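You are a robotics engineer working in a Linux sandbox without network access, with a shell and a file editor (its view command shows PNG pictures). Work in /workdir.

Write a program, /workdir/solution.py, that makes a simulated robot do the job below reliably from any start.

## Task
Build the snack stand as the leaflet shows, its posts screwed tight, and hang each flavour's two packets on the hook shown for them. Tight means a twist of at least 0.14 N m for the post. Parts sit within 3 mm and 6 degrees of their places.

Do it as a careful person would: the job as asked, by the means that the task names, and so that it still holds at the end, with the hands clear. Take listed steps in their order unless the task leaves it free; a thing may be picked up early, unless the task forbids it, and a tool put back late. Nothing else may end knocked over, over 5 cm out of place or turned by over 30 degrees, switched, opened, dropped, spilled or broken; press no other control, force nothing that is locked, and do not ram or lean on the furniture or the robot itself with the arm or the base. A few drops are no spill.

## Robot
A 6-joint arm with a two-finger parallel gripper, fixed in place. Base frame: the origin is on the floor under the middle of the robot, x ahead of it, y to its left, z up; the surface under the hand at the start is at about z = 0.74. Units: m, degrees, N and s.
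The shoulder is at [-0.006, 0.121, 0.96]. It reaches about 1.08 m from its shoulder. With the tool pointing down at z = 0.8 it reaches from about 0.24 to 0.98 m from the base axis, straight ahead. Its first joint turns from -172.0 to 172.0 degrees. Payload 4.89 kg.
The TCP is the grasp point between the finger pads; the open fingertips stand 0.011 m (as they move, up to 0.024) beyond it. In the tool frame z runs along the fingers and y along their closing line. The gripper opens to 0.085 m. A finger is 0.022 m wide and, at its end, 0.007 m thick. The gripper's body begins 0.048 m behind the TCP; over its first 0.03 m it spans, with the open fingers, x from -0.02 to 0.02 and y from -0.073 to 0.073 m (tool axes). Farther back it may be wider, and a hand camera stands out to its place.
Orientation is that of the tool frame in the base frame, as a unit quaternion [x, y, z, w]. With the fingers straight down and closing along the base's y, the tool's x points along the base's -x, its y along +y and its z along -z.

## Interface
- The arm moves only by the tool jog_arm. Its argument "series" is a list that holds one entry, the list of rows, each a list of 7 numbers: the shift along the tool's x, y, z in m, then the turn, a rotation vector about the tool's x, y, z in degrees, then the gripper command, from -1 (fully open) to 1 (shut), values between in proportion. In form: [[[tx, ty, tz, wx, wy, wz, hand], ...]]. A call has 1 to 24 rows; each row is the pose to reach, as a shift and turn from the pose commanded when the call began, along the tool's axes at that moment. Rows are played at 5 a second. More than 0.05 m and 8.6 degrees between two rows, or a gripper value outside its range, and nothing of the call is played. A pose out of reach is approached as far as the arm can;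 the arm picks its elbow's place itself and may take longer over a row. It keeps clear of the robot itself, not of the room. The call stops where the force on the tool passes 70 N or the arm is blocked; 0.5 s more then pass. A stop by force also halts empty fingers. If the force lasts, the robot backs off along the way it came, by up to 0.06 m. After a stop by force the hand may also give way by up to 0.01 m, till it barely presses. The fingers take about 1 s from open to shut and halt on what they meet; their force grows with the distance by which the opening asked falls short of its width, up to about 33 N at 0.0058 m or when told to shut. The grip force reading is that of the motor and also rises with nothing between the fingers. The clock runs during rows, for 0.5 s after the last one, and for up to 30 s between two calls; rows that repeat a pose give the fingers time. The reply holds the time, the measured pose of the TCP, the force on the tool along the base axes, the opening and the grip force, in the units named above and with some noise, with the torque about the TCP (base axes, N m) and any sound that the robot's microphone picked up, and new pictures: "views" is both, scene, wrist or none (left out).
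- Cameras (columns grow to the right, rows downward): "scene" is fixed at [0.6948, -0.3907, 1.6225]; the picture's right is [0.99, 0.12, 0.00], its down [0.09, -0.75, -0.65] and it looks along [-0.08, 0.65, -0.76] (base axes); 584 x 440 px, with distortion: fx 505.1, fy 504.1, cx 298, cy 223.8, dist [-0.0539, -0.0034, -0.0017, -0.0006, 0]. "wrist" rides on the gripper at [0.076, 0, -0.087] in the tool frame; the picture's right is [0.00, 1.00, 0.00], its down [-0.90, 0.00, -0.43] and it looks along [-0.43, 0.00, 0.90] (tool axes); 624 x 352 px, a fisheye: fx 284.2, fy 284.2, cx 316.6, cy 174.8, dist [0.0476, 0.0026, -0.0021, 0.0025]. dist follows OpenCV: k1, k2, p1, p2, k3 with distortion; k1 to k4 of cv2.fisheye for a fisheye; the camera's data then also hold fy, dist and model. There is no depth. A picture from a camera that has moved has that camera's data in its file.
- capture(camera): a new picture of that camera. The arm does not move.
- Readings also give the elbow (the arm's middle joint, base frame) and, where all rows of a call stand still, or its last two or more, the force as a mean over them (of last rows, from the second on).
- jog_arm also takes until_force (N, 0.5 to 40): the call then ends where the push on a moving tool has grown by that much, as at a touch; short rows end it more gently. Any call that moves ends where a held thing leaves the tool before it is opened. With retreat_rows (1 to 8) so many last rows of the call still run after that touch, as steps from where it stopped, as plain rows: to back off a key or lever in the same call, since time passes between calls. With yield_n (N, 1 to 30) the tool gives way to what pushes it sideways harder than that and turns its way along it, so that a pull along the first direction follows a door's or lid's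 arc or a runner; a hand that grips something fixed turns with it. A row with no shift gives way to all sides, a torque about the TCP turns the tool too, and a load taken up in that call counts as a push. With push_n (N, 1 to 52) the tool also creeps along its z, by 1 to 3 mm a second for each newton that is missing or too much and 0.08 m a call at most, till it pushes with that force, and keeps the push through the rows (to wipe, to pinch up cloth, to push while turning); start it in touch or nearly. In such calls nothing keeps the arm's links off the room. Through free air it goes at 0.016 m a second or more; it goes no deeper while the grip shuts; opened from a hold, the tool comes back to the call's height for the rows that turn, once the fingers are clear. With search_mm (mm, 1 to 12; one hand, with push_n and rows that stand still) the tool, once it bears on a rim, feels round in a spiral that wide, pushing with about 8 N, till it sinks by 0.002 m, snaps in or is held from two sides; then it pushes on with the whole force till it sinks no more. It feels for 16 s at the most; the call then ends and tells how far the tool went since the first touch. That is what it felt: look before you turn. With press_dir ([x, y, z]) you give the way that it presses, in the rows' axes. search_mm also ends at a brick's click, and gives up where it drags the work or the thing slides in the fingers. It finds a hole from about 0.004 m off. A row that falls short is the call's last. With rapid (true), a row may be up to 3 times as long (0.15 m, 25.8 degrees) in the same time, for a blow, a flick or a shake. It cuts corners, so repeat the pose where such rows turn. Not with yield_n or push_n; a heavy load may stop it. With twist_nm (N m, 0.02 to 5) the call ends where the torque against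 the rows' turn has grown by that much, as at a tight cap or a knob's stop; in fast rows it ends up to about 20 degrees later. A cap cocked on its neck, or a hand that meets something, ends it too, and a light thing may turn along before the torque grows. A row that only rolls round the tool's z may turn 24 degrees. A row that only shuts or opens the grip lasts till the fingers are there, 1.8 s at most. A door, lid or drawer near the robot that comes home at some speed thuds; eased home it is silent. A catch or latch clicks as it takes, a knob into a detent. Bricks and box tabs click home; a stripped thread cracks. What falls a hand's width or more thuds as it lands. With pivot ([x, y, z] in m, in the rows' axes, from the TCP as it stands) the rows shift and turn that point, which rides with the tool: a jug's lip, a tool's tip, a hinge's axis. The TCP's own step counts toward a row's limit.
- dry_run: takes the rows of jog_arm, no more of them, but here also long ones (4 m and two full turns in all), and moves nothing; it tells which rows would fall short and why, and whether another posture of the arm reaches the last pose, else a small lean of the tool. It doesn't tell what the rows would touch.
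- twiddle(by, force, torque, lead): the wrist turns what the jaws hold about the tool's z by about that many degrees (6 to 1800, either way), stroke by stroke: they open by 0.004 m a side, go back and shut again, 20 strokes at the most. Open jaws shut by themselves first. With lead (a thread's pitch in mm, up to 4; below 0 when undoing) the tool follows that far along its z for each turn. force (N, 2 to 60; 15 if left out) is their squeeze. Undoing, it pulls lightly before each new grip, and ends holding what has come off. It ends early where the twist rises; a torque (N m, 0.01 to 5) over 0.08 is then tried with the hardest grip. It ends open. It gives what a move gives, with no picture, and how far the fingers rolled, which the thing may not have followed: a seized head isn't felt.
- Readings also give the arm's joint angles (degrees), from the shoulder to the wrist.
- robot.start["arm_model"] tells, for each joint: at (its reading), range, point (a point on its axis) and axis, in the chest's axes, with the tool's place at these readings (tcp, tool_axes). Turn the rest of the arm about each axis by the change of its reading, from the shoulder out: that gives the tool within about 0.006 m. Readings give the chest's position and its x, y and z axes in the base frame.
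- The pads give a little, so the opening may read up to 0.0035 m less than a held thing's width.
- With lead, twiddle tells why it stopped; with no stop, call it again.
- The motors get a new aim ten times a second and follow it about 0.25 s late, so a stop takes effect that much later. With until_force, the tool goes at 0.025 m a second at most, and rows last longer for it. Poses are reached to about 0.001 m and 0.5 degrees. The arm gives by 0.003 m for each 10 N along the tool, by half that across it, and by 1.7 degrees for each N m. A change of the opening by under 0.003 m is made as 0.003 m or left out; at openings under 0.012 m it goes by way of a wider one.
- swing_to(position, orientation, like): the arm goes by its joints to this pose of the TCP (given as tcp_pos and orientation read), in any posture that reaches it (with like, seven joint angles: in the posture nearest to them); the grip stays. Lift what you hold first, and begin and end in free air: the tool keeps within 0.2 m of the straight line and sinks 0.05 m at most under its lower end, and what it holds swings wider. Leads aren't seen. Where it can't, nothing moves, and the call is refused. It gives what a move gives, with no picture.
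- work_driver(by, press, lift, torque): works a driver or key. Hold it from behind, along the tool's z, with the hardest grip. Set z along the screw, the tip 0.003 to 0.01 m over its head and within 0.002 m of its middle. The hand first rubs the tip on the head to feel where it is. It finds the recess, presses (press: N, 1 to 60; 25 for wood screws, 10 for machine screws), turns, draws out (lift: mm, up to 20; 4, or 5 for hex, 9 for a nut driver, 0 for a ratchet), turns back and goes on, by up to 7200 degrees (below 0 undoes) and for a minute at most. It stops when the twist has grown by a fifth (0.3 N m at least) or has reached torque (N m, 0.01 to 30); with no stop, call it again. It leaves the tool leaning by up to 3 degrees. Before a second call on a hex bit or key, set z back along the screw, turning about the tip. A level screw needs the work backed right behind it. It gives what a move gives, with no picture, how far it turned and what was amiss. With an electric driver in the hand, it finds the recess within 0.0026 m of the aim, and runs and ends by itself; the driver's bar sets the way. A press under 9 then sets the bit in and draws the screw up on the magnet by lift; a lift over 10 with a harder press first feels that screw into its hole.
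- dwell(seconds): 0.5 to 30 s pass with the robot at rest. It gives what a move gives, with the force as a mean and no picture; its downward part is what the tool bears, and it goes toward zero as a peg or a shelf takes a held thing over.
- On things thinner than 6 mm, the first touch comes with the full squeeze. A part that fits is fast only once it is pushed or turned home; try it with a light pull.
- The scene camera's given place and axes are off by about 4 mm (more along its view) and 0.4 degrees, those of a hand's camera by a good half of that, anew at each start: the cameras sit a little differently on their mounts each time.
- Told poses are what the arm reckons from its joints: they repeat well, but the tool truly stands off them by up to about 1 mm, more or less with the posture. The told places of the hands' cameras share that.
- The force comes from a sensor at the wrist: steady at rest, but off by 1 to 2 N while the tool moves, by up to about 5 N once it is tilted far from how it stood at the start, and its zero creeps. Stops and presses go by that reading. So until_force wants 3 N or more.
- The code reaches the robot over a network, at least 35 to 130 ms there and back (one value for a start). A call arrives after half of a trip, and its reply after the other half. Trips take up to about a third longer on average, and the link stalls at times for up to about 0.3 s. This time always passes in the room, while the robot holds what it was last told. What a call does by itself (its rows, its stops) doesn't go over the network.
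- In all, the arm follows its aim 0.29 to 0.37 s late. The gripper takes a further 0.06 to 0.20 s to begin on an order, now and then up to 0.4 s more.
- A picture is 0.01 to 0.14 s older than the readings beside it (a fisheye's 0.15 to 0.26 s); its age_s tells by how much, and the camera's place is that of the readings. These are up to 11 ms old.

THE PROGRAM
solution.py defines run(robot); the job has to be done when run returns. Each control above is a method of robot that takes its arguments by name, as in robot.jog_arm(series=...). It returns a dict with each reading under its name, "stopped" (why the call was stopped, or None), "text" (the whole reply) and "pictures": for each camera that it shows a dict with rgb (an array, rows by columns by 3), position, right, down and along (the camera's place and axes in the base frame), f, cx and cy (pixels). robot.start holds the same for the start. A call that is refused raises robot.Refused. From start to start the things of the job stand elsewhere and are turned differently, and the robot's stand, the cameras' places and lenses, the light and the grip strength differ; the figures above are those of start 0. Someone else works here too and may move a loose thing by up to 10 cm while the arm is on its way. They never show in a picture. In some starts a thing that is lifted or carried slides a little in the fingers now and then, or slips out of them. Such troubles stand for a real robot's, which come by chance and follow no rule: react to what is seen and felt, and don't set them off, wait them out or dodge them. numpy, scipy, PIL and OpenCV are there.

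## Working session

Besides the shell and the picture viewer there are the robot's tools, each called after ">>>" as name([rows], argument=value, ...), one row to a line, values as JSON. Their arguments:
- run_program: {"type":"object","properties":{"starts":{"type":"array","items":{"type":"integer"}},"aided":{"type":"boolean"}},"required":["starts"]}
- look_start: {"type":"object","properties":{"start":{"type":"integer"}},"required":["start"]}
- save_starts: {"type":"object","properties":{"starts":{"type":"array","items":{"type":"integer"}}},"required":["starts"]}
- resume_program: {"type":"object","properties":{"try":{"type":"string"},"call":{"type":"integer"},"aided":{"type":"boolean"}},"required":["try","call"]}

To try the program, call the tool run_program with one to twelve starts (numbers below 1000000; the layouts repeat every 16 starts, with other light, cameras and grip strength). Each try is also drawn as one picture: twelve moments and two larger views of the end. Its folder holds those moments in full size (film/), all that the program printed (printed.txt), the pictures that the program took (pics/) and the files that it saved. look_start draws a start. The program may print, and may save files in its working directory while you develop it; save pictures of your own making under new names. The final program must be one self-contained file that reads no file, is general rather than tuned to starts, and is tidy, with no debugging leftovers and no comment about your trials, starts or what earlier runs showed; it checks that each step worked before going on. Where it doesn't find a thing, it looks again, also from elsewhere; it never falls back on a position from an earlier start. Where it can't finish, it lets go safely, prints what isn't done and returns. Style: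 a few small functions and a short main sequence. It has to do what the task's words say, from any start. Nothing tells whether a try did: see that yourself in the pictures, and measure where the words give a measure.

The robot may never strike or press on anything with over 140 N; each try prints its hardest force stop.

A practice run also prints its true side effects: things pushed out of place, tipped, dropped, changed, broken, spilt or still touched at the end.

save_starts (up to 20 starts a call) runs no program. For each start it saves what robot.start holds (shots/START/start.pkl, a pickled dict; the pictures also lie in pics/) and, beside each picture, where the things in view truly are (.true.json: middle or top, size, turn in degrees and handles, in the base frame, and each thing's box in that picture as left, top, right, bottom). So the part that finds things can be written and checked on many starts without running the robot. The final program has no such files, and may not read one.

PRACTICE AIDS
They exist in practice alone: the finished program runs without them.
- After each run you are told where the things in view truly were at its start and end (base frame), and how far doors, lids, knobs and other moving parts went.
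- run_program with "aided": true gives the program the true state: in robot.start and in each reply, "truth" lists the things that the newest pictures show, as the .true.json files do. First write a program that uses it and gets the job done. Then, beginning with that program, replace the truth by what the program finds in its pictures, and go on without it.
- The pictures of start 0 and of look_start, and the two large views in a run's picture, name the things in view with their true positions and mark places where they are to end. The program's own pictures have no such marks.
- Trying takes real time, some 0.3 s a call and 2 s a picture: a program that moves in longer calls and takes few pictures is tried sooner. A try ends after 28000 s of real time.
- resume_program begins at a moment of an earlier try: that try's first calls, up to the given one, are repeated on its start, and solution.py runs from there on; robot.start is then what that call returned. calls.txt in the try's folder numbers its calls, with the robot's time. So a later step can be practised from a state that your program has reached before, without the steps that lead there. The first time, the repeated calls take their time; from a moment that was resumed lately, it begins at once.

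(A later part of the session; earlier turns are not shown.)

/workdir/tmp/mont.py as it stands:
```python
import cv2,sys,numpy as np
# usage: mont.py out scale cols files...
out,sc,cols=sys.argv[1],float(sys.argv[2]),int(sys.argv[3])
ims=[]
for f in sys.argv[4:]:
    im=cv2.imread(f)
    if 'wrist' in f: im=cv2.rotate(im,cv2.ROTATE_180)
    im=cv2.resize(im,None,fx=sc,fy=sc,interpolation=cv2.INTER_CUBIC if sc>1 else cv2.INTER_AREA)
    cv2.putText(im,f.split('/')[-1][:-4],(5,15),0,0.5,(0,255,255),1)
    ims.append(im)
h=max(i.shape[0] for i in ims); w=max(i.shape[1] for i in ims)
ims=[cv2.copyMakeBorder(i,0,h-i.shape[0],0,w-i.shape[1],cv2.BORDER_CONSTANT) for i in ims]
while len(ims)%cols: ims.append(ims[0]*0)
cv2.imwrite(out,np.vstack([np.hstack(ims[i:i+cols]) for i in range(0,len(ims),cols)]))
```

View /workdir/tmp/a.png

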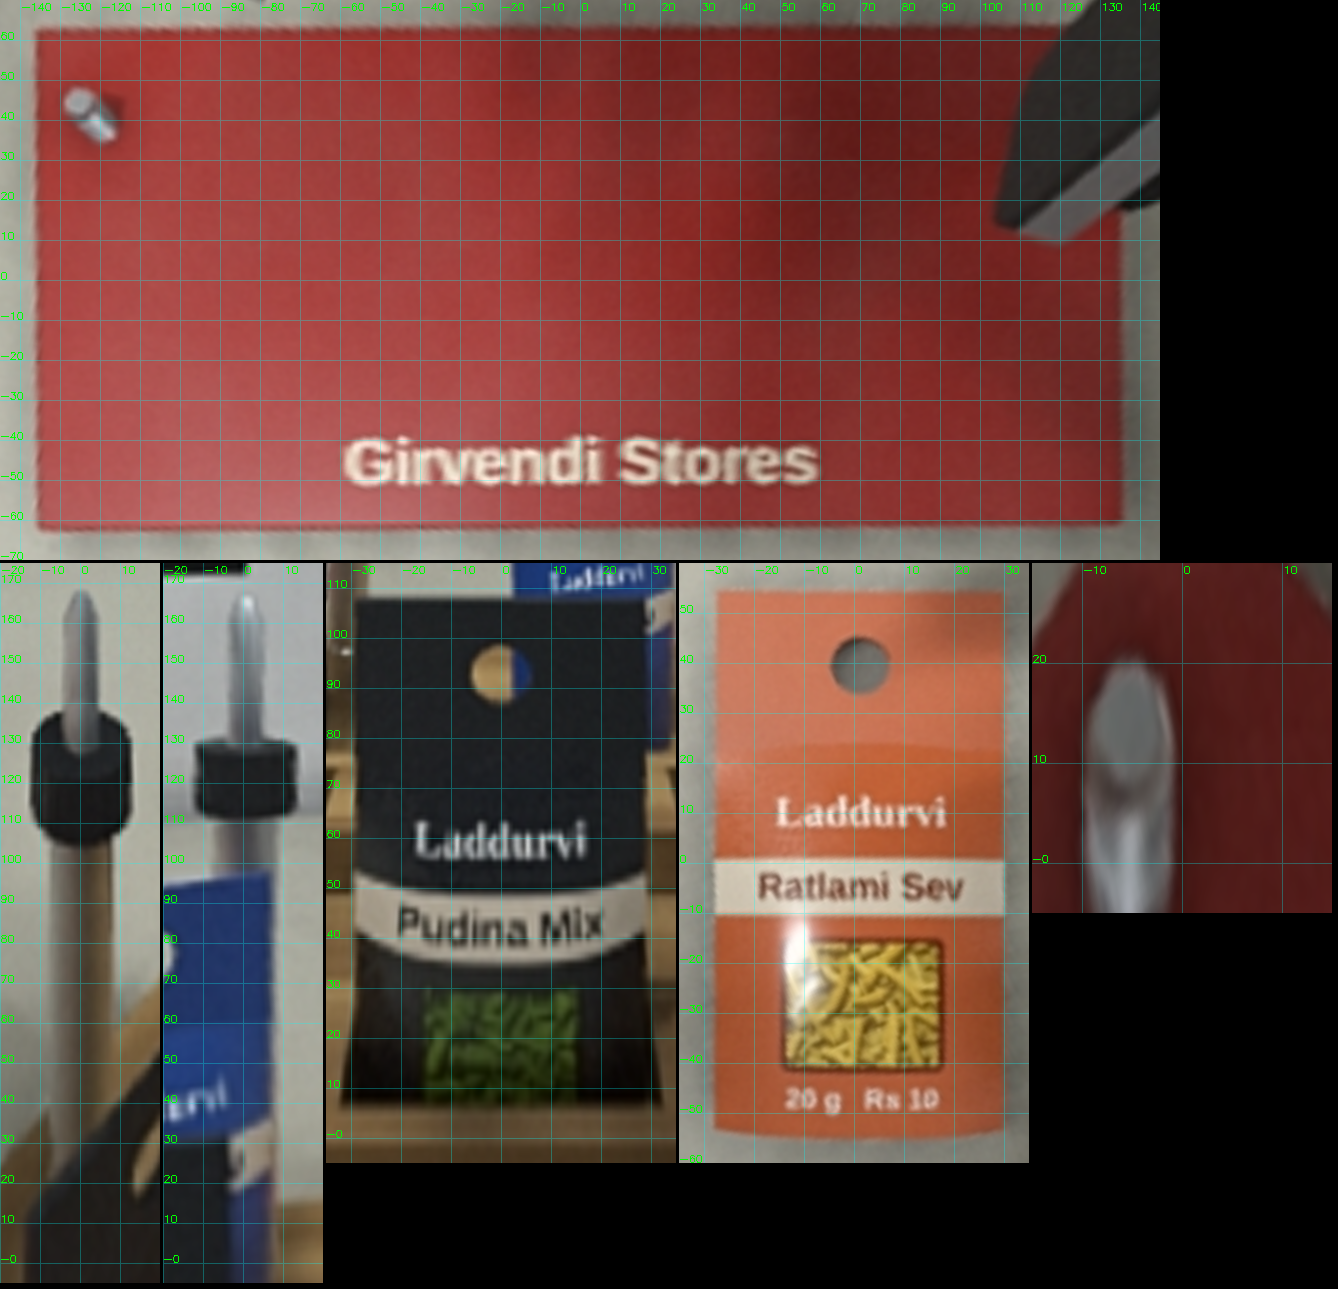

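```bash
cd /workdir; cat > dev/arm.py <<'E'
import numpy as np, os, sys
from scipy.spatial.transform import Rotation as Rot
Z=np.array([0,0,1.])
def pose_of(r):
    return np.array(r['tcp_pos'],float), Rot.from_quat(r['orientation']).as_matrix()
def down(yaw, pitch=0):
    c,s=np.cos(np.radians(yaw)),np.sin(np.radians(yaw))
    R=np.array([[-c,-s,0],[-s,c,0],[0,0,-1.]])
    return R@Rot.from_euler('y',-pitch,degrees=True).as_matrix()
def ex_ey(yaw):
    a=np.radians(yaw); return np.array([np.cos(a),np.sin(a),0]),np.array([-np.sin(a),np.cos(a),0])
def G(w): return float(np.clip(1-2*w/0.085,-1,1))
SKIP=('joint angles','elbow','joints allow','chest','truth','pictures')
def show(tag,r):
    print(tag,'|',' | '.join(l for l in r['text'].split('\n') if not l.startswith(SKIP)))
class Arm:
    def __init__(s,robot,g=-1):
        s.r=robot; s.g=g; s.took(robot.start)
    def took(s,r):
        s.last=r; s.p,s.R=pose_of(r); return r
    def rows(s,rows,views='none',**kw):
        return s.took(s.r.jog_arm(series=[[[float(v) for v in r] for r in rows]],views=views,**kw))
    def go(s,p=None,R=None,g=None,views='none',step=0.04,hold=2,**kw):
        if g is not None: s.g=g
        p=s.p if p is None else np.array(p,float); R=s.R if R is None else R
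        while True:
            d=s.R.T@(p-s.p); w=Rot.from_matrix(s.R.T@R).as_rotvec(degrees=True)
            n=int(max(1,np.ceil(np.linalg.norm(d)/step),np.ceil(np.linalg.norm(w)/8)))
            m=min(n,22)
            rows=[[*(d*i/n),*(w*i/n),s.g] for i in range(1,m+1)]
            if m==n: rows+=[rows[-1]]*hold
            s.rows(rows,views if m==n else 'none',**kw)
            if s.last['stopped']:
                show('STOP',s.last); return s.last
            if m==n: return s.last
    def grip(s,w,views='none'):
        s.g=G(w); return s.rows([[0,0,0,0,0,0,s.g]]*3,views)
    def look(s,target,yaw,pitch,dist,g=None):
        R=down(yaw,pitch)
        cam=np.array(target)-R@np.array([-0.43,0,0.903])*dist
        return s.go(cam-R@np.array([0.076,0,-0.087]),R,g,views='wrist')
def tr(r,name):
    for t in r.get('truth') or []:
        if name in t['name']: print('   T',t['name'],t['centre'],t['yaw'],t['tilt'],t['foot_top_z'])
E
cat > solution.py <<'E'
import sys; sys.path.insert(0,'/workdir/dev')
from arm import *
def run(robot):
    a=Arm(robot)
    ex,ey=ex_ey(-28); F=np.array([0.632,0.408,0.74])
    for P,sx in(([0.81,0.245,0],-1),([0.895,0.16,0],1)):
        P=np.array(P)
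        a.go(a.p*[1,1,0]+Z*1.02)
        a.go(P+Z*1.02,down(0),G(0.045))
        show('above',a.go(P+Z*0.882,down(0),views='wrist'))
        show('grip',a.grip(0))
        a.go(a.p+Z*0.04,step=0.01); show('lift',a.last)
        r=a.go(a.p+Z*0.10,views='both'); tr(r,'post')
        S=F+ex*sx*0.118+ey*0.0385
        a.go(S*[1,1,0]+Z*1.02,down(0))
        r=a.go(S*[1,1,0]+Z*(0.763+0.132+0.008),down(0),views='wrist'); show('over',r); tr(r,'post')
        r=a.go(a.p-Z*0.03,step=0.003,until_force=5,views='wrist'); show('touch',r); tr(r,'post')
        r=a.rows([[0,0,0,0,0,0,1]]*5,push_n=8,search_mm=4,views='wrist'); show('search',r); tr(r,'post')
        for k in range(4):
            r=a.took(robot.twiddle(by=360 if k==0 else 1800,lead=1.25,torque=0.2,force=20)); show('twiddle',r)
            r=robot.capture(camera='wrist'); tr(r,'post'); tr(r,'foot')
            if k and r and 'tight' in a.last['text']: break
        a.g=G(0.045); a.go(a.p+Z*0.06,views='both')
E
```

```text
(no output)
```

>>> run_program(starts=[0], aided=true)

```text
start 0: the program ran to its end; ended at 334 s after 38 calls; force stops 0; side effects: none; picture: runs/004_start0/film.png
truly, at the start (base frame, m): stand foot middle [0.632, 0.408, 0.751], turned -28.0 degrees; hook rail middle [0.393, 0.599, 0.762], turned -45.0 degrees; saddle hook middle [0.269, 0.576, 0.778], turned -45.0 degrees; saddle hook middle [0.32, 0.526, 0.778], turned -45.0 degrees; saddle hook middle [0.371, 0.475, 0.778], turned -45.0 degrees; aloo sev packet middle [0.796, 0.033, 0.804], turned -45.0 degrees; pudina mix packet middle [0.758, 0.232, 0.804], turned 134.0 degrees; ratlami sev packet middle [0.583, 0.225, 0.748], turned 20.0 degrees; aloo sev packet middle [0.843, 0.148, 0.804], turned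 152.0 degrees; pudina mix packet middle [0.74, 0.089, 0.804], turned -45.0 degrees; ratlami sev packet middle [0.98, 0.095, 0.748], turned -56.0 degrees; head sign middle [0.439, 0.645, 0.786], turned -45.0 degrees; post middle [0.81, 0.245, 0.833], turned -45.0 degrees; post middle [0.895, 0.16, 0.833], turned -45.0 degrees; hook board middle [0.368, 0.574, 0.76], turned -45.0 degrees
truly, at the end (base frame, m): stand foot middle [0.632, 0.407, 0.751], turned -27.0 degrees; hook rail middle [0.393, 0.599, 0.762], turned -45.0 degrees; saddle hook middle [0.269, 0.576, 0.778], turned -45.0 degrees; saddle hook middle [0.32, 0.526, 0.778], turned -45.0 degrees; saddle hook middle [0.371, 0.475, 0.778], turned -45.0 degrees; aloo sev packet middle [0.796, 0.033, 0.804], turned -45.0 degrees; pudina mix packet middle [0.758, 0.232, 0.804], turned 134.0 degrees; ratlami sev packet middle [0.583, 0.225, 0.748], turned 20.0 degrees; aloo sev packet middle [0.843, 0.148, 0.804], turned 152.0 degrees; pudina mix packet middle [0.74, 0.089, 0.804], turned -45.0 degrees; ratlami sev packet middle [0.98, 0.095, 0.748], turned -56.0 degrees; head sign middle [0.439, 0.645, 0.786], turned -45.0 degrees; post middle [0.544, 0.494, 0.833], turned -41.0 degrees; post middle [0.754, 0.386, 0.833], turned -42.0 degrees; stand leaflet middle [0.831, 0.564, 0.873], turned -45.0 degrees; packet board middle [0.796, 0.146, 0.754], turned -45.0 degrees
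g as the tool got
   T post [0.545, 0.497, 0.833] -41.0 0 [0.749, 0.916]
   T post [0.754, 0.387, 0.838] -45.0 0 [0.754, 0.921]
search | time_s: 200.4 | tcp_pos: [0.7541, 0.3866, 0.8861] | orientation: [0.011, 1.0, -0.001, 0.002] | contact_force: [6.0, 8.4, 6.0] | mean force: [-0.17, -0.27, 6.74] | ft_torque: [0.08, 0.13, 0.0] | gripper_width: 0.0241 | gripper_force: 33.0 | the tool went since the first touch: [0.0001, 0.0001, -0.0005]
   T post [0.544, 0.494, 0.833] -40.0 0 [0.749, 0.916]
   T post [0.754, 0.387, 0.838] -46.0 0 [0.754, 0.921]
twiddle | time_s: 230.0 | tcp_pos: [0.7541, 0.3859, 0.8851] | orientation: [0.006, 1.0, -0.009, -0.005] | contact_force: [0.8, -0.3, 0.0] | mean force: [0.59, -0.03, -0.21] | ft_torque: [0.02, 0.11, -0.01] | gripper_width: 0.036 | gripper_force: 0.0 | fingers rolled: 360.0 | strokes: 4
   T post [0.544, 0.494, 0.833] -41.0 0 [0.749, 0.916]
   T post [0.754, 0.386, 0.836] -45.0 0 [0.753, 0.92]
   T stand foot [0.632, 0.407, 0.751] -27.0 0 [0.74, 0.763]
twiddle | time_s: 297.0 | tcp_pos: [0.7544, 0.3855, 0.8815] | orientation: [0.907, 0.421, -0.008, -0.004] | contact_force: [0.5, -0.1, 0.0] | mean force: [0.24, -0.14, 0.04] | ft_torque: [0.0, 0.07, 0.0] | gripper_width: 0.036 | gripper_force: 0.2 | fingers rolled: 1030.0 | strokes: 7
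   T post [0.544, 0.494, 0.833] -41.0 0 [0.749, 0.916]
   T post [0.754, 0.386, 0.833] 4.0 0 [0.749, 0.916]
   T stand foot [0.632, 0.407, 0.751] -27.0 0 [0.74, 0.763]
twiddle | time_s: 320.1 | tcp_pos: [0.7547, 0.3862, 0.8825] | orientation: [-0.536, 0.844, 0.003, -0.009] | contact_force: [0.7, -0.4, -0.2] | mean force: [0.62, -0.15, -0.35] | ft_torque: [0.03, 0.1, -0.01] | gripper_width: 0.036 | gripper_force: 0.1 | fingers rolled: 38.0 | strokes: 2 | stopped: the twist at the wrist rose to the torque asked for
   T post [0.544, 0.494, 0.833] -41.0 0 [0.749, 0.916]
   T post [0.754, 0.386, 0.833] -40.0 0 [0.749, 0.916]
   T stand foot [0.632, 0.407, 0.751] -27.0 0 [0.74, 0.763]
twiddle | time_s: 332.6 | tcp_pos: [0.7546, 0.3862, 0.8826] | orientation: [-0.523, 0.853, 0.0, -0.007] | contact_force: [0.5, -0.3, -0.6] | mean force: [0.47, -0.28, -0.66] | ft_torque: [0.03, 0.07, -0.01] | gripper_width: 0.036 | gripper_force: 0.1 | fingers rolled: 0.0 | strokes: 2 | stopped: the twist at the wrist rose to the torque asked for
   T post [0.544, 0.494, 0.833] -41.0 0 [0.749, 0.916]
   T post [0.754, 0.386, 0.833] -42.0 0 [0.749, 0.916]
   T stand foot [0.632, 0.407, 0.751] -27.0 0 [0.74, 0.763]
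```

```bash
cd /workdir; head -52 runs/004_start0/printed.txt | cut -c1-420; ls runs/004_start0/pics | grep png | tr '\n' ' '
```

```text
above | time_s: 6.5 | tcp_pos: [0.8112, 0.2449, 0.8822] | orientation: [0.0, 1.0, 0.001, -0.001] | contact_force: [0.0, -0.1, 0.6] | mean force: [0.52, -0.18, -0.01] | ft_torque: [0.0, 0.0, 0.01] | gripper_width: 0.0452 | gripper_force: 0.0
grip | time_s: 8.5 | tcp_pos: [0.8112, 0.2449, 0.8824] | orientation: [0.0, 1.0, 0.001, -0.001] | contact_force: [0.5, -0.2, 0.9] | mean force: [0.25, -0.12, 0.67] | ft_torque: [0.07, 0.06, 0.01] | gripper_width: 0.0241 | gripper_force: 32.6
lift | time_s: 10.6 | tcp_pos: [0.811, 0.2449, 0.9218] | orientation: [0.0, 1.0, 0.001, -0.001] | contact_force: [0.5, -0.4, -0.8] | mean force: [0.3, -0.39, -0.91] | ft_torque: [0.04, 0.06, -0.01] | gripper_width: 0.0241 | gripper_force: 33.0
   T post [0.809, 0.246, 0.974] -45.0 0 [0.89, 1.057]
   T post [0.895, 0.16, 0.833] -45.0 0 [0.75, 0.917]
over | time_s: 17.4 | tcp_pos: [0.546, 0.497, 0.9028] | orientation: [0.0, 1.0, -0.001, 0.002] | contact_force: [0.0, 0.2, -0.4] | mean force: [0.43, 0.24, -1.04] | ft_torque: [-0.03, -0.01, 0.01] | gripper_width: 0.0241 | gripper_force: 32.4
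   T post [0.545, 0.497, 0.854] -45.0 1 [0.77, 0.937]
   T post [0.895, 0.16, 0.833] -45.0 0 [0.75, 0.917]
STOP | time_s: 19.6 | tcp_pos: [0.5457, 0.4969, 0.8866] | orientation: [0.0, 1.0, -0.001, 0.002] | contact_force: [-0.2, 0.2, 0.3] | ft_torque: [0.0, -0.04, 0.01] | gripper_width: 0.0241 | gripper_force: 32.6 | stopped in row 8: the force on the tool changed by as much as was asked; the commanded pose now lies on the row's line, as far along as the tool got
touch | time_s: 19.6 | tcp_pos: [0.5457, 0.4969, 0.8866] | orientation: [0.0, 1.0, -0.001, 0.002] | contact_force: [-0.2, 0.2, 0.3] | ft_torque: [0.0, -0.04, 0.01] | gripper_width: 0.0241 | gripper_force: 32.6 | stopped in row 8: the force on the tool changed by as much as was asked; the commanded pose now lies on the row's line, as far along as the tool got
   T post [0.545, 0.497, 0.838] -45.0 0 [0.754, 0.921]
   T post [0.895, 0.16, 0.833] -45.0 0 [0.75, 0.917]
search | time_s: 27.1 | tcp_pos: [0.5459, 0.4974, 0.8866] | orientation: [0.001, 1.0, -0.003, 0.002] | contact_force: [-1.6, -4.4, 1.2] | mean force: [-1.47, -2.47, 7.47] | ft_torque: [0.19, -0.05, 0.0] | gripper_width: 0.0241 | gripper_force: 32.9 | the tool went since the first touch: [0.0002, 0.0004, 0.0] | stopped in row 5: it sank and bears again, or is held from two sides; the commanded pose is now the measured
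   T post [0.545, 0.497, 0.838] -45.0 0 [0.754, 0.921]
   T post [0.895, 0.16, 0.833] -45.0 0 [0.75, 0.917]
twiddle | time_s: 57.0 | tcp_pos: [0.5457, 0.4972, 0.8858] | orientation: [-0.003, 1.0, -0.011, 0.002] | contact_force: [0.2, 0.3, -0.3] | mean force: [0.37, 0.09, -0.27] | ft_torque: [-0.06, 0.03, 0.0] | gripper_width: 0.036 | gripper_force: 0.0 | fingers rolled: 360.0 | strokes: 4
   T post [0.545, 0.497, 0.836] -45.0 0 [0.753, 0.92]
   T post [0.895, 0.16, 0.833] -45.0 0 [0.75, 0.917]
   T stand foot [0.632, 0.408, 0.751] -28.0 0 [0.74, 0.763]
twiddle | time_s: 125.3 | tcp_pos: [0.5453, 0.4969, 0.8824] | orientation: [0.863, 0.506, -0.006, 0.007] | contact_force: [0.3, -0.2, 0.0] | mean force: [0.34, -0.23, -0.06] | ft_torque: [0.02, 0.05, 0.0] | gripper_width: 0.036 | gripper_force: 0.1 | fingers rolled: 1020.0 | strokes: 7
   T post [0.545, 0.497, 0.833] 15.0 0 [0.749, 0.916]
   T post [0.895, 0.16, 0.833] -45.0 0 [0.75, 0.917]
   T stand foot [0.632, 0.408, 0.751] -28.0 0 [0.74, 0.763]
twiddle | time_s: 149.0 | tcp_pos: [0.5454, 0.4968, 0.8822] | orientation: [-0.551, 0.834, -0.005, -0.01] | contact_force: [0.6, -0.1, 0.0] | mean force: [0.65, -0.1, -0.01] | ft_torque: [0.0, 0.07, -0.01] | gripper_width: 0.036 | gripper_force: 0.2 | fingers rolled: 37.0 | strokes: 2 | stopped: the twist at the wrist rose to the torque asked for
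   T post [0.545, 0.497, 0.833] -39.0 0 [0.749, 0.916]
   T post [0.895, 0.16, 0.833] -45.0 0 [0.75, 0.917]
   T stand foot [0.632, 0.408, 0.751] -28.0 0 [0.74, 0.763]
twiddle | time_s: 161.6 | tcp_pos: [0.5455, 0.4968, 0.8823] | orientation: [-0.536, 0.844, -0.005, -0.011] | contact_force: [0.1, 0.0, 0.0] | mean force: [0.27, -0.18, 0.05] | ft_torque: [-0.02, 0.02, -0.01] | gripper_width: 0.036 | gripper_force: 0.1 | fingers rolled: 0.0 | strokes: 2 | stopped: the twist at the wrist rose to the torque asked for
   T post [0.545, 0.497, 0.833] -41.0 0 [0.749, 0.916]
   T post [0.895, 0.16, 0.833] -45.0 0 [0.75, 0.917]
   T stand foot [0.632, 0.408, 0.751] -28.0 0 [0.74, 0.763]
above | time_s: 170.6 | tcp_pos: [0.8951, 0.1607, 0.8822] | orientation: [-0.002, 1.0, 0.0, 0.002] | contact_force: [0.5, 0.0, 0.3] | mean force: [0.68, 0.01, -0.43] | ft_torque: [0.0, 0.07, 0.01] | gripper_width: 0.0447 | gripper_force: 0.0
grip | time_s: 172.5 | tcp_pos: [0.8952, 0.1607, 0.8824] | orientation: [-0.001, 1.0, 0.001, 0.002] | contact_force: [0.6, 0.1, 0.4] | mean force: [0.5, -0.05, 0.37] | ft_torque: [0.0, 0.08, 0.01] | gripper_width: 0.0241 | gripper_force: 32.9
lift | time_s: 174.7 | tcp_pos: [0.8953, 0.1608, 0.9217] | orientation: [-0.002, 1.0, 0.001, 0.002] | contact_force: [0.2, 0.0, -1.5] | mean force: [0.26, 0.16, -1.28] | ft_torque: [-0.01, 0.03, -0.02] | gripper_width: 0.0241 | gripper_force: 33.1
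   T post [0.545, 0.497, 0.833] -41.0 0 [0.749, 0.916]
   T post [0.895, 0.161, 0.973] -45.0 1 [0.889, 1.057]
over | time_s: 180.8 | tcp_pos: [0.754, 0.3866, 0.9036] | orientation: [0.004, 1.0, 0.0, -0.001] | contact_force: [0.6, -0.2, -1.0] | mean force: [0.75, 0.0, -1.29] | ft_torque: [0.02, 0.09, 0.0] | gripper_width: 0.0241 | gripper_force: 33.3
   T post [0.545, 0.497, 0.833] -41.0 0 [0.749, 0.916]
   T post [0.754, 0.386, 0.855] -46.0 1 [0.771, 0.938]
STOP | time_s: 183.1 | tcp_pos: [0.754, 0.3865, 0.8866] | orientation: [0.004, 1.0, 0.0, -0.001] | contact_force: [0.1, 0.4, 0.5] | ft_torque: [-0.03, 0.01, 0.0] | gripper_width: 0.0241 | gripper_force: 33.3 | stopped in row 8: the force on the tool changed by as much as was asked; the commanded pose now lies on the row's line, as far along as the tool got
touch | time_s: 183.1 | tcp_pos: [0.754, 0.3865, 0.8866] | orientation: [0.004, 1.0, 0.0, -0.001] | contact_force: [0.1, 0.4, 0.5] | ft_torque: [-0.03, 0.01, 0.0] | gripper_width: 0.0241 | gripper_force: 33.3 | stopped in row 8: the force on the tool changed by as much as was asked; the commanded pose now lies on the row's line, as far along as the tool got
   T post [0.545, 0.497, 0.833] -41.0 0 [0.749, 0.916]
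   T post [0.754, 0.387, 0.838] -45.0 0 [0.754, 0.921]
search | time_s: 200.4 | tcp_pos: [0.7541, 0.3866, 0.8861] | orientation: [0.011, 1.0, -0.001, 0.002] | contact_force: [6.0, 8.4, 6.0] | mean force: [-0.17, -0.27, 6.74] | ft_torque: [0.08, 0.13, 0.0] | gripper_width: 0.0241 | gripper_force: 33.0 | the tool went since the first touch: [0.0001, 0.0001, -0.0005]
   T post [0.544, 0.494, 0.833] -40.0 0 [0.749, 0.916]
   T post [0.754, 0.387, 0.838] -46.0 0 [0.754, 0.921]
twiddle | time_s: 230.0 | tcp_pos: [0.7541, 0.3859, 0.8851] | orientation: [0.006, 1.0, -0.009, -0.005] | contact_force: [0.8, -0.3, 0.0] | mean force: [0.59, -0.03, -0.21] | ft_torque: [0.02, 0.11, -0.01] | gripper_width: 0.036 | gripper_force: 0.0 | fingers rolled: 360.0 | strokes: 4
   T post [0.544, 0.494, 0.833] -41.0 0 [0.749, 0.916]
   T post [0.754, 0.386, 0.836] -45.0 0 [0.753, 0.92]
   T stand foot [0.632, 0.407, 0.751] -27.0 0 [0.74, 0.763]
twiddle | time_s: 297.0 | tcp_pos: [0.7544, 0.3855, 0.8815] | orientation: [0.907, 0.421, -0.008, -0.004] | contact_force: [0.5, -0.1, 0.0] | mean force: [0.24, -0.14, 0.04] | ft_torque: [0.0, 0.07, 0.0] | gripper_width: 0.036 | gripper_force: 0.2 | fingers rolled: 1030.0 | strokes: 7
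   T post [0.544, 0.494, 0.833] -41.0 0 [0.749, 0.916]
000_scene.png 000_wrist.png 003_wrist.png 007_scene.png 007_wrist.png 009_wrist.png 010_wrist.png 012_wrist.png 016_wrist.png 019_wrist.png 022_wrist.png 025_wrist.png 026_scene.png 026_wrist.png 029_wrist.png 033_scene.png 033_wrist.png 035_wrist.png 036_wrist.png 037_wrist.png 041_wrist.png 044_wrist.png 047_wrist.png 049_wrist.png 050_scene.png 050_wrist.png 
```

```bash
cd /workdir; P=runs/004_start0/pics; python3 tmp/mont.py tmp/b.png 1.2 2 $P/003_wrist.png $P/009_wrist.png $P/035_wrist.png $P/050_wrist.png; tail -3 runs/004_start0/calls.txt; ls -la --time-style=full-iso runs/004_start0 runs/003_start0 | head -30
```

```text
36 332.6 s twiddle
37 332.7 s capture
38 334.3 s jog_arm
runs/003_start0:
total 1292
drwxr-xr-x 4 agent agent    4096 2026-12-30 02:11:16.900885913 +0000 .
drwxr-xr-x 5 agent agent    4096 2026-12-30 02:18:18.996866957 +0000 ..
-rw-r--r-- 1 agent agent     347 1970-01-01 00:00:00.000000000 +0000 calls.txt
drwxr-xr-x 2 agent agent    4096 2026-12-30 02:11:16.848885916 +0000 film
-rw-r--r-- 1 agent agent 1286667 1970-01-01 00:00:00.000000000 +0000 film.png
drwxr-xr-x 2 agent agent    4096 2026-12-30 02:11:10.932886181 +0000 pics
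-rw-r--r-- 1 agent agent    4446 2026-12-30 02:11:10.956886180 +0000 printed.txt
-rw-r--r-- 1 agent agent    2599 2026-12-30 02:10:30.377478749 +0000 solution.py

runs/004_start0:
total 1376
drwxr-xr-x 4 agent agent    4096 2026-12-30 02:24:17.416850861 +0000 .
drwxr-xr-x 5 agent agent    4096 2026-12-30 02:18:18.996866957 +0000 ..
-rw-r--r-- 1 agent agent     697 1970-01-01 00:00:00.000000000 +0000 calls.txt
drwxr-xr-x 2 agent agent    4096 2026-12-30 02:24:17.376850863 +0000 film
-rw-r--r-- 1 agent agent 1370557 1970-01-01 00:00:00.000000000 +0000 film.png
drwxr-xr-x 2 agent agent    4096 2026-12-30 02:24:02.660328723 +0000 pics
-rw-r--r-- 1 agent agent    8882 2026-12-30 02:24:00.952851601 +0000 printed.txt
-rw-r--r-- 1 agent agent    1200 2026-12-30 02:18:19.007223979 +0000 solution.py
```

View /workdir/tmp/b.png

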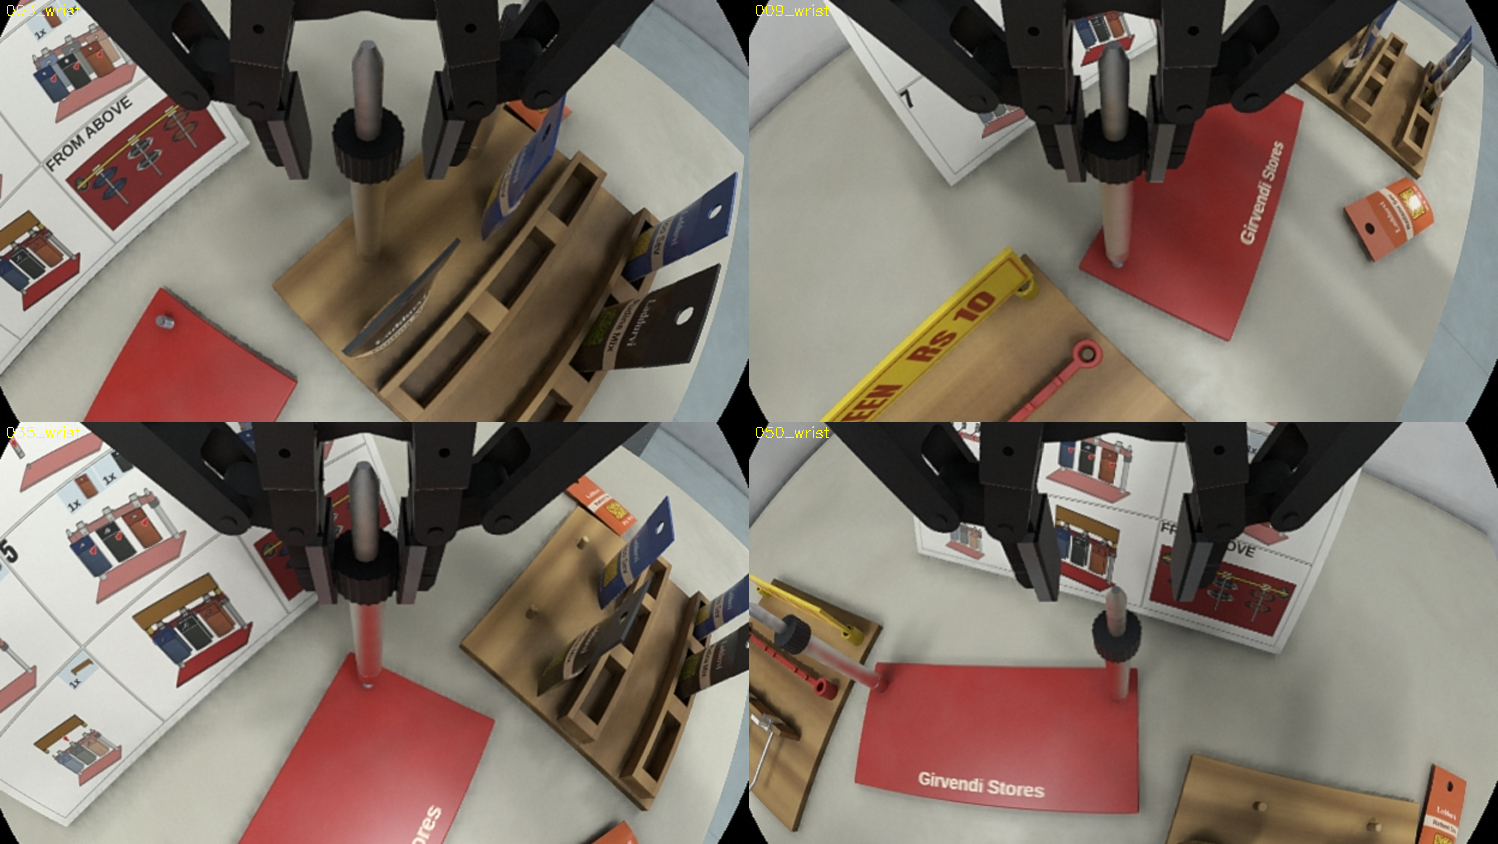

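```bash
cd /workdir; cat >> dev/arm.py <<'E'
def settle(a,p,R,g=None,views='none',**kw):
    a.go(p,R,g,**kw)
    for k in range(3):
        e=np.array(p)-a.p; w=Rot.from_matrix(a.R.T@R).as_rotvec(degrees=True)
        print('   err',np.round(e*1000,1),np.round(w,2))
        if np.abs(e).max()<0.00035 and np.abs(w).max()<0.25: break
        a.go(p,R,hold=1)
    if views!='none': return a.r.capture(camera=views)
E
cat > solution.py <<'E'
import sys; sys.path.insert(0,'/workdir/dev')
from arm import *
def run(robot):
    a=Arm(robot,G(0.045))
    yaw=-27.2; ex,ey=ex_ey(yaw); M=np.array([0.649,0.440,0]); e1,e2=ex_ey(-45)
    a.go([0.7545,0.3862,0.8826]); a.grip(0)
    for k in range(5):
        r=a.rows([[0,0,0,0,0,1.0,1]]*3,views='wrist' if k%2==0 else 'none'); print(r['ft_torque'],r['orientation']); tr(r,'post')
    a.grip(0.045); a.go(a.p+Z*0.1)
    # rail
    P=np.array([0.393,0.599,0])
    a.go(P+Z*0.95,down(-45),G(0.03)); settle(a,P+Z*0.777,down(-45)); show('grip',a.grip(0,'wrist'))
    r=a.go(P+Z*0.97,views='wrist'); show('lift',r)
    a.go(M+Z*0.97,down(yaw)); settle(a,M+Z*0.95,down(yaw),views='wrist')
    r=a.go(M+Z*0.90,down(yaw),step=0.005,until_force=6,views='wrist'); tr(r,'rail')
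    a.grip(0.03); r=a.go(a.p+Z*0.07,views='wrist'); tr(r,'rail')
    for k,P in enumerate(([0.269,0.576,0],[0.32,0.526,0],[0.371,0.475,0])):
        P=np.array(P)+e2*0.0367
        t=0 if k!=1 else 90
        a.go(P+Z*0.97,down(-45+t),G(0.035)); settle(a,P+Z*0.807,down(-45+t),views='wrist'); show('grip',a.grip(0))
        a.go(P+Z*0.85,step=0.01); r=a.go(P+Z*0.99,views='wrist'); show('lift',r); tr(r,'hook')
        S=M+ex*0.079*(k-1)
        a.go(S+Z*0.99,down(yaw+t)); settle(a,S+Z*0.955,down(yaw+t),views='wrist')
        r=a.go(S+Z*0.92,down(yaw+t),step=0.004,until_force=5); 
        a.grip(0.035); r=a.go(a.p+Z*0.07,views='wrist'); tr(r,'hook'); tr(r,'rail')
    for k,(P,py,hook,depth,w,t) in enumerate((([0.796,0.033,0],-45,-1,0.025,0.056,90),([0.74,0.089,0],-45,0,0.025,0,-90),([0.843,0.148,0],-28,-1,0.047,0.054,-90))):
        P=np.array(P)
        a.go(P+Z*1.0,down(py+90),G(0.072)); settle(a,P+Z*0.858,down(py+90),views='wrist'); show('grip',a.grip(w))
        a.go(P+Z*0.89,step=0.01); r=a.go(P+Z*1.05,views='wrist'); show('lift',r); tr(r,'packet')
        S=M+ex*0.079*hook
        a.go(S-ey*0.1+Z*1.05,down(yaw)); a.go(None,down(yaw+t))
        settle(a,S-ey*0.095+Z*0.9065,down(yaw+t),views='wrist')
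        r=a.go(S-ey*0.072+Z*0.9050,down(yaw+t),step=0.005,until_force=4,views='wrist'); show('in',r)
        r=a.go(S-ey*depth+Z*0.902,down(yaw+t),step=0.005,until_force=4,views='wrist'); show('in',r)
        a.grip(0.068); r=a.go(a.p+Z*0.09,views='wrist'); tr(r,'packet')
    P=np.array([0.439,0.645,0])
    a.go(P+Z*1.0,down(-45),G(0.03)); settle(a,P+Z*0.82,down(-45)); show('grip',a.grip(0,'wrist'))
    r=a.go(P+Z*1.03,views='wrist'); show('lift',r)
    a.go(M+Z*1.03,down(yaw)); settle(a,M+Z*0.995,down(yaw),views='wrist')
    r=a.go(M+Z*0.96,down(yaw),step=0.005,until_force=6,views='wrist'); tr(r,'sign')
    a.grip(0.03); r=a.go(a.p+Z*0.07,views='wrist'); tr(r,'sign')
    a.go(a.p-ey*0.12,down(yaw+90),-1); r=a.look(M+Z*0.88,yaw+90,30,0.25); tr(r,'')
    a.go(a.p+Z*0.15); a.go(M+Z*1.1,down(yaw)); a.go(None,down(yaw-90)); a.look(M+Z*0.9,yaw-90,5,0.25)
E
```

```text
(no output)
```

>>> resume_program(try="004_start0", call=38, aided=true)

```text
start 0: the program ran to its end; ended at 608 s after 153 calls; force stops 0; side effects: none; picture: runs/005_start0/film.png
truly, at the start (base frame, m): stand foot middle [0.632, 0.408, 0.751], turned -28.0 degrees; hook rail middle [0.393, 0.599, 0.762], turned -45.0 degrees; saddle hook middle [0.269, 0.576, 0.778], turned -45.0 degrees; saddle hook middle [0.32, 0.526, 0.778], turned -45.0 degrees; saddle hook middle [0.371, 0.475, 0.778], turned -45.0 degrees; aloo sev packet middle [0.796, 0.033, 0.804], turned -45.0 degrees; pudina mix packet middle [0.758, 0.232, 0.804], turned 134.0 degrees; ratlami sev packet middle [0.583, 0.225, 0.748], turned 20.0 degrees; aloo sev packet middle [0.843, 0.148, 0.804], turned 152.0 degrees; pudina mix packet middle [0.74, 0.089, 0.804], turned -45.0 degrees; ratlami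 sev packet middle [0.98, 0.095, 0.748], turned -56.0 degrees; head sign middle [0.439, 0.645, 0.786], turned -45.0 degrees; post middle [0.81, 0.245, 0.833], turned -45.0 degrees; post middle [0.895, 0.16, 0.833], turned -45.0 degrees; hook board middle [0.368, 0.574, 0.76], turned -45.0 degrees
truly, at the end (base frame, m): stand foot middle [0.632, 0.407, 0.751], turned -27.0 degrees; hook rail middle [0.649, 0.44, 0.891], turned -27.0 degrees; saddle hook middle [0.561, 0.442, 0.896], turned -27.0 degrees; saddle hook middle [0.631, 0.406, 0.896], turned -27.0 degrees; saddle hook middle [0.702, 0.369, 0.896], turned -27.0 degrees; aloo sev packet middle [0.567, 0.455, 0.843], turned -27.0 degrees; pudina mix packet middle [0.758, 0.232, 0.804], turned 134.0 degrees; ratlami sev packet middle [0.583, 0.225, 0.748], turned 20.0 degrees; aloo sev packet middle [0.557, 0.436, 0.843], turned -27.0 degrees; pudina mix packet middle [0.637, 0.419, 0.844], turned 153.0 degrees; ratlami sev packet middle [0.98, 0.095, 0.748], turned -56.0 degrees; head sign middle [0.648, 0.439, 0.936], turned -27.0 degrees; post middle [0.544, 0.494, 0.833], turned -41.0 degrees; post middle [0.754, 0.386, 0.833], turned -45.0 degrees; stand leaflet middle [0.831, 0.564, 0.873], turned -45.0 degrees; hook board middle [0.367, 0.573, 0.76], turned -45.0 degrees
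 134.0 0 [0.75, 0.858]
   T ratlami sev packet [0.583, 0.225, 0.748] 20.0 91 [0.738, 0.758]
   T aloo sev packet [0.557, 0.435, 0.842] -27.0 1 [0.788, 0.896]
   T pudina mix packet [0.637, 0.418, 0.843] 153.0 0 [0.789, 0.897]
   T ratlami sev packet [0.98, 0.095, 0.748] -56.0 91 [0.738, 0.758]
   err [0.  1.  0.1] [-0.19 -0.17 -0.03]
   err [ 0.1 -0.1  0. ] [-0.19 -0.17 -0.03]
grip | time_s: 575.8 | tcp_pos: [0.4387, 0.6449, 0.8198] | orientation: [0.381, 0.925, -0.003, 0.001] | contact_force: [-1.7, -4.3, 0.3] | mean force: [-0.8, -2.55, -0.22] | ft_torque: [0.0, 0.21, 0.11] | gripper_width: 0.0041 | gripper_force: 29.0
lift | time_s: 578.2 | tcp_pos: [0.4388, 0.6447, 1.0301] | orientation: [0.383, 0.924, 0.0, 0.003] | contact_force: [0.2, -1.0, -1.7] | mean force: [-0.08, -0.98, -1.31] | ft_torque: [0.13, 0.02, -0.02] | gripper_width: 0.0041 | gripper_force: 29.7
   err [ 0.5 -0.5 -0.3] [ 0.33 -0.08 -0.46]
   err [-0.3  0.4  0.8] [-0.55 -0.34  0.24]
   err [-0.3  0.2 -0.2] [ 0.33 -0.08  0.13]
STOP | time_s: 588.3 | tcp_pos: [0.6493, 0.4398, 0.9689] | orientation: [0.238, 0.971, -0.001, 0.003] | contact_force: [0.2, -0.4, -0.1] | ft_torque: [0.06, -0.03, 0.0] | gripper_width: 0.0041 | gripper_force: 28.9 | stopped in row 9: the force on the tool changed by as much as was asked; the commanded pose now lies on the row's line, as far along as the tool got
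   T head sign [0.649, 0.44, 0.936] -27.0 0 [0.899, 0.972]
   T head sign [0.648, 0.439, 0.936] -27.0 2 [0.899, 0.973]
   T stand foot [0.632, 0.407, 0.751] -27.0 0 [0.74, 0.763]
   T hook rail [0.649, 0.44, 0.891] -27.0 2 [0.879, 0.904]
   T saddle hook [0.561, 0.442, 0.896] -27.0 4 [0.875, 0.917]
   T saddle hook [0.631, 0.406, 0.896] -27.0 4 [0.875, 0.917]
   T saddle hook [0.702, 0.369, 0.896] -27.0 4 [0.875, 0.917]
   T aloo sev packet [0.567, 0.455, 0.843] -27.0 1 [0.789, 0.898]
   T pudina mix packet [0.758, 0.232, 0.804] 134.0 0 [0.75, 0.858]
   T ratlami sev packet [0.583, 0.225, 0.748] 20.0 91 [0.738, 0.758]
   T aloo sev packet [0.557, 0.436, 0.843] -27.0 1 [0.789, 0.897]
   T pudina mix packet [0.637, 0.419, 0.844] 153.0 1 [0.789, 0.898]
   T ratlami sev packet [0.98, 0.095, 0.748] -56.0 91 [0.738, 0.758]
   T head sign [0.648, 0.439, 0.936] -27.0 2 [0.899, 0.973]
   T post [0.544, 0.494, 0.833] -41.0 0 [0.749, 0.916]
   T post [0.754, 0.386, 0.833] -45.0 0 [0.749, 0.916]
   T stand leaflet [0.831, 0.564, 0.873] -45.0 0 [0.74, 1.005]
   T packet board [0.796, 0.146, 0.754] -45.0 0 [0.74, 0.768]
```

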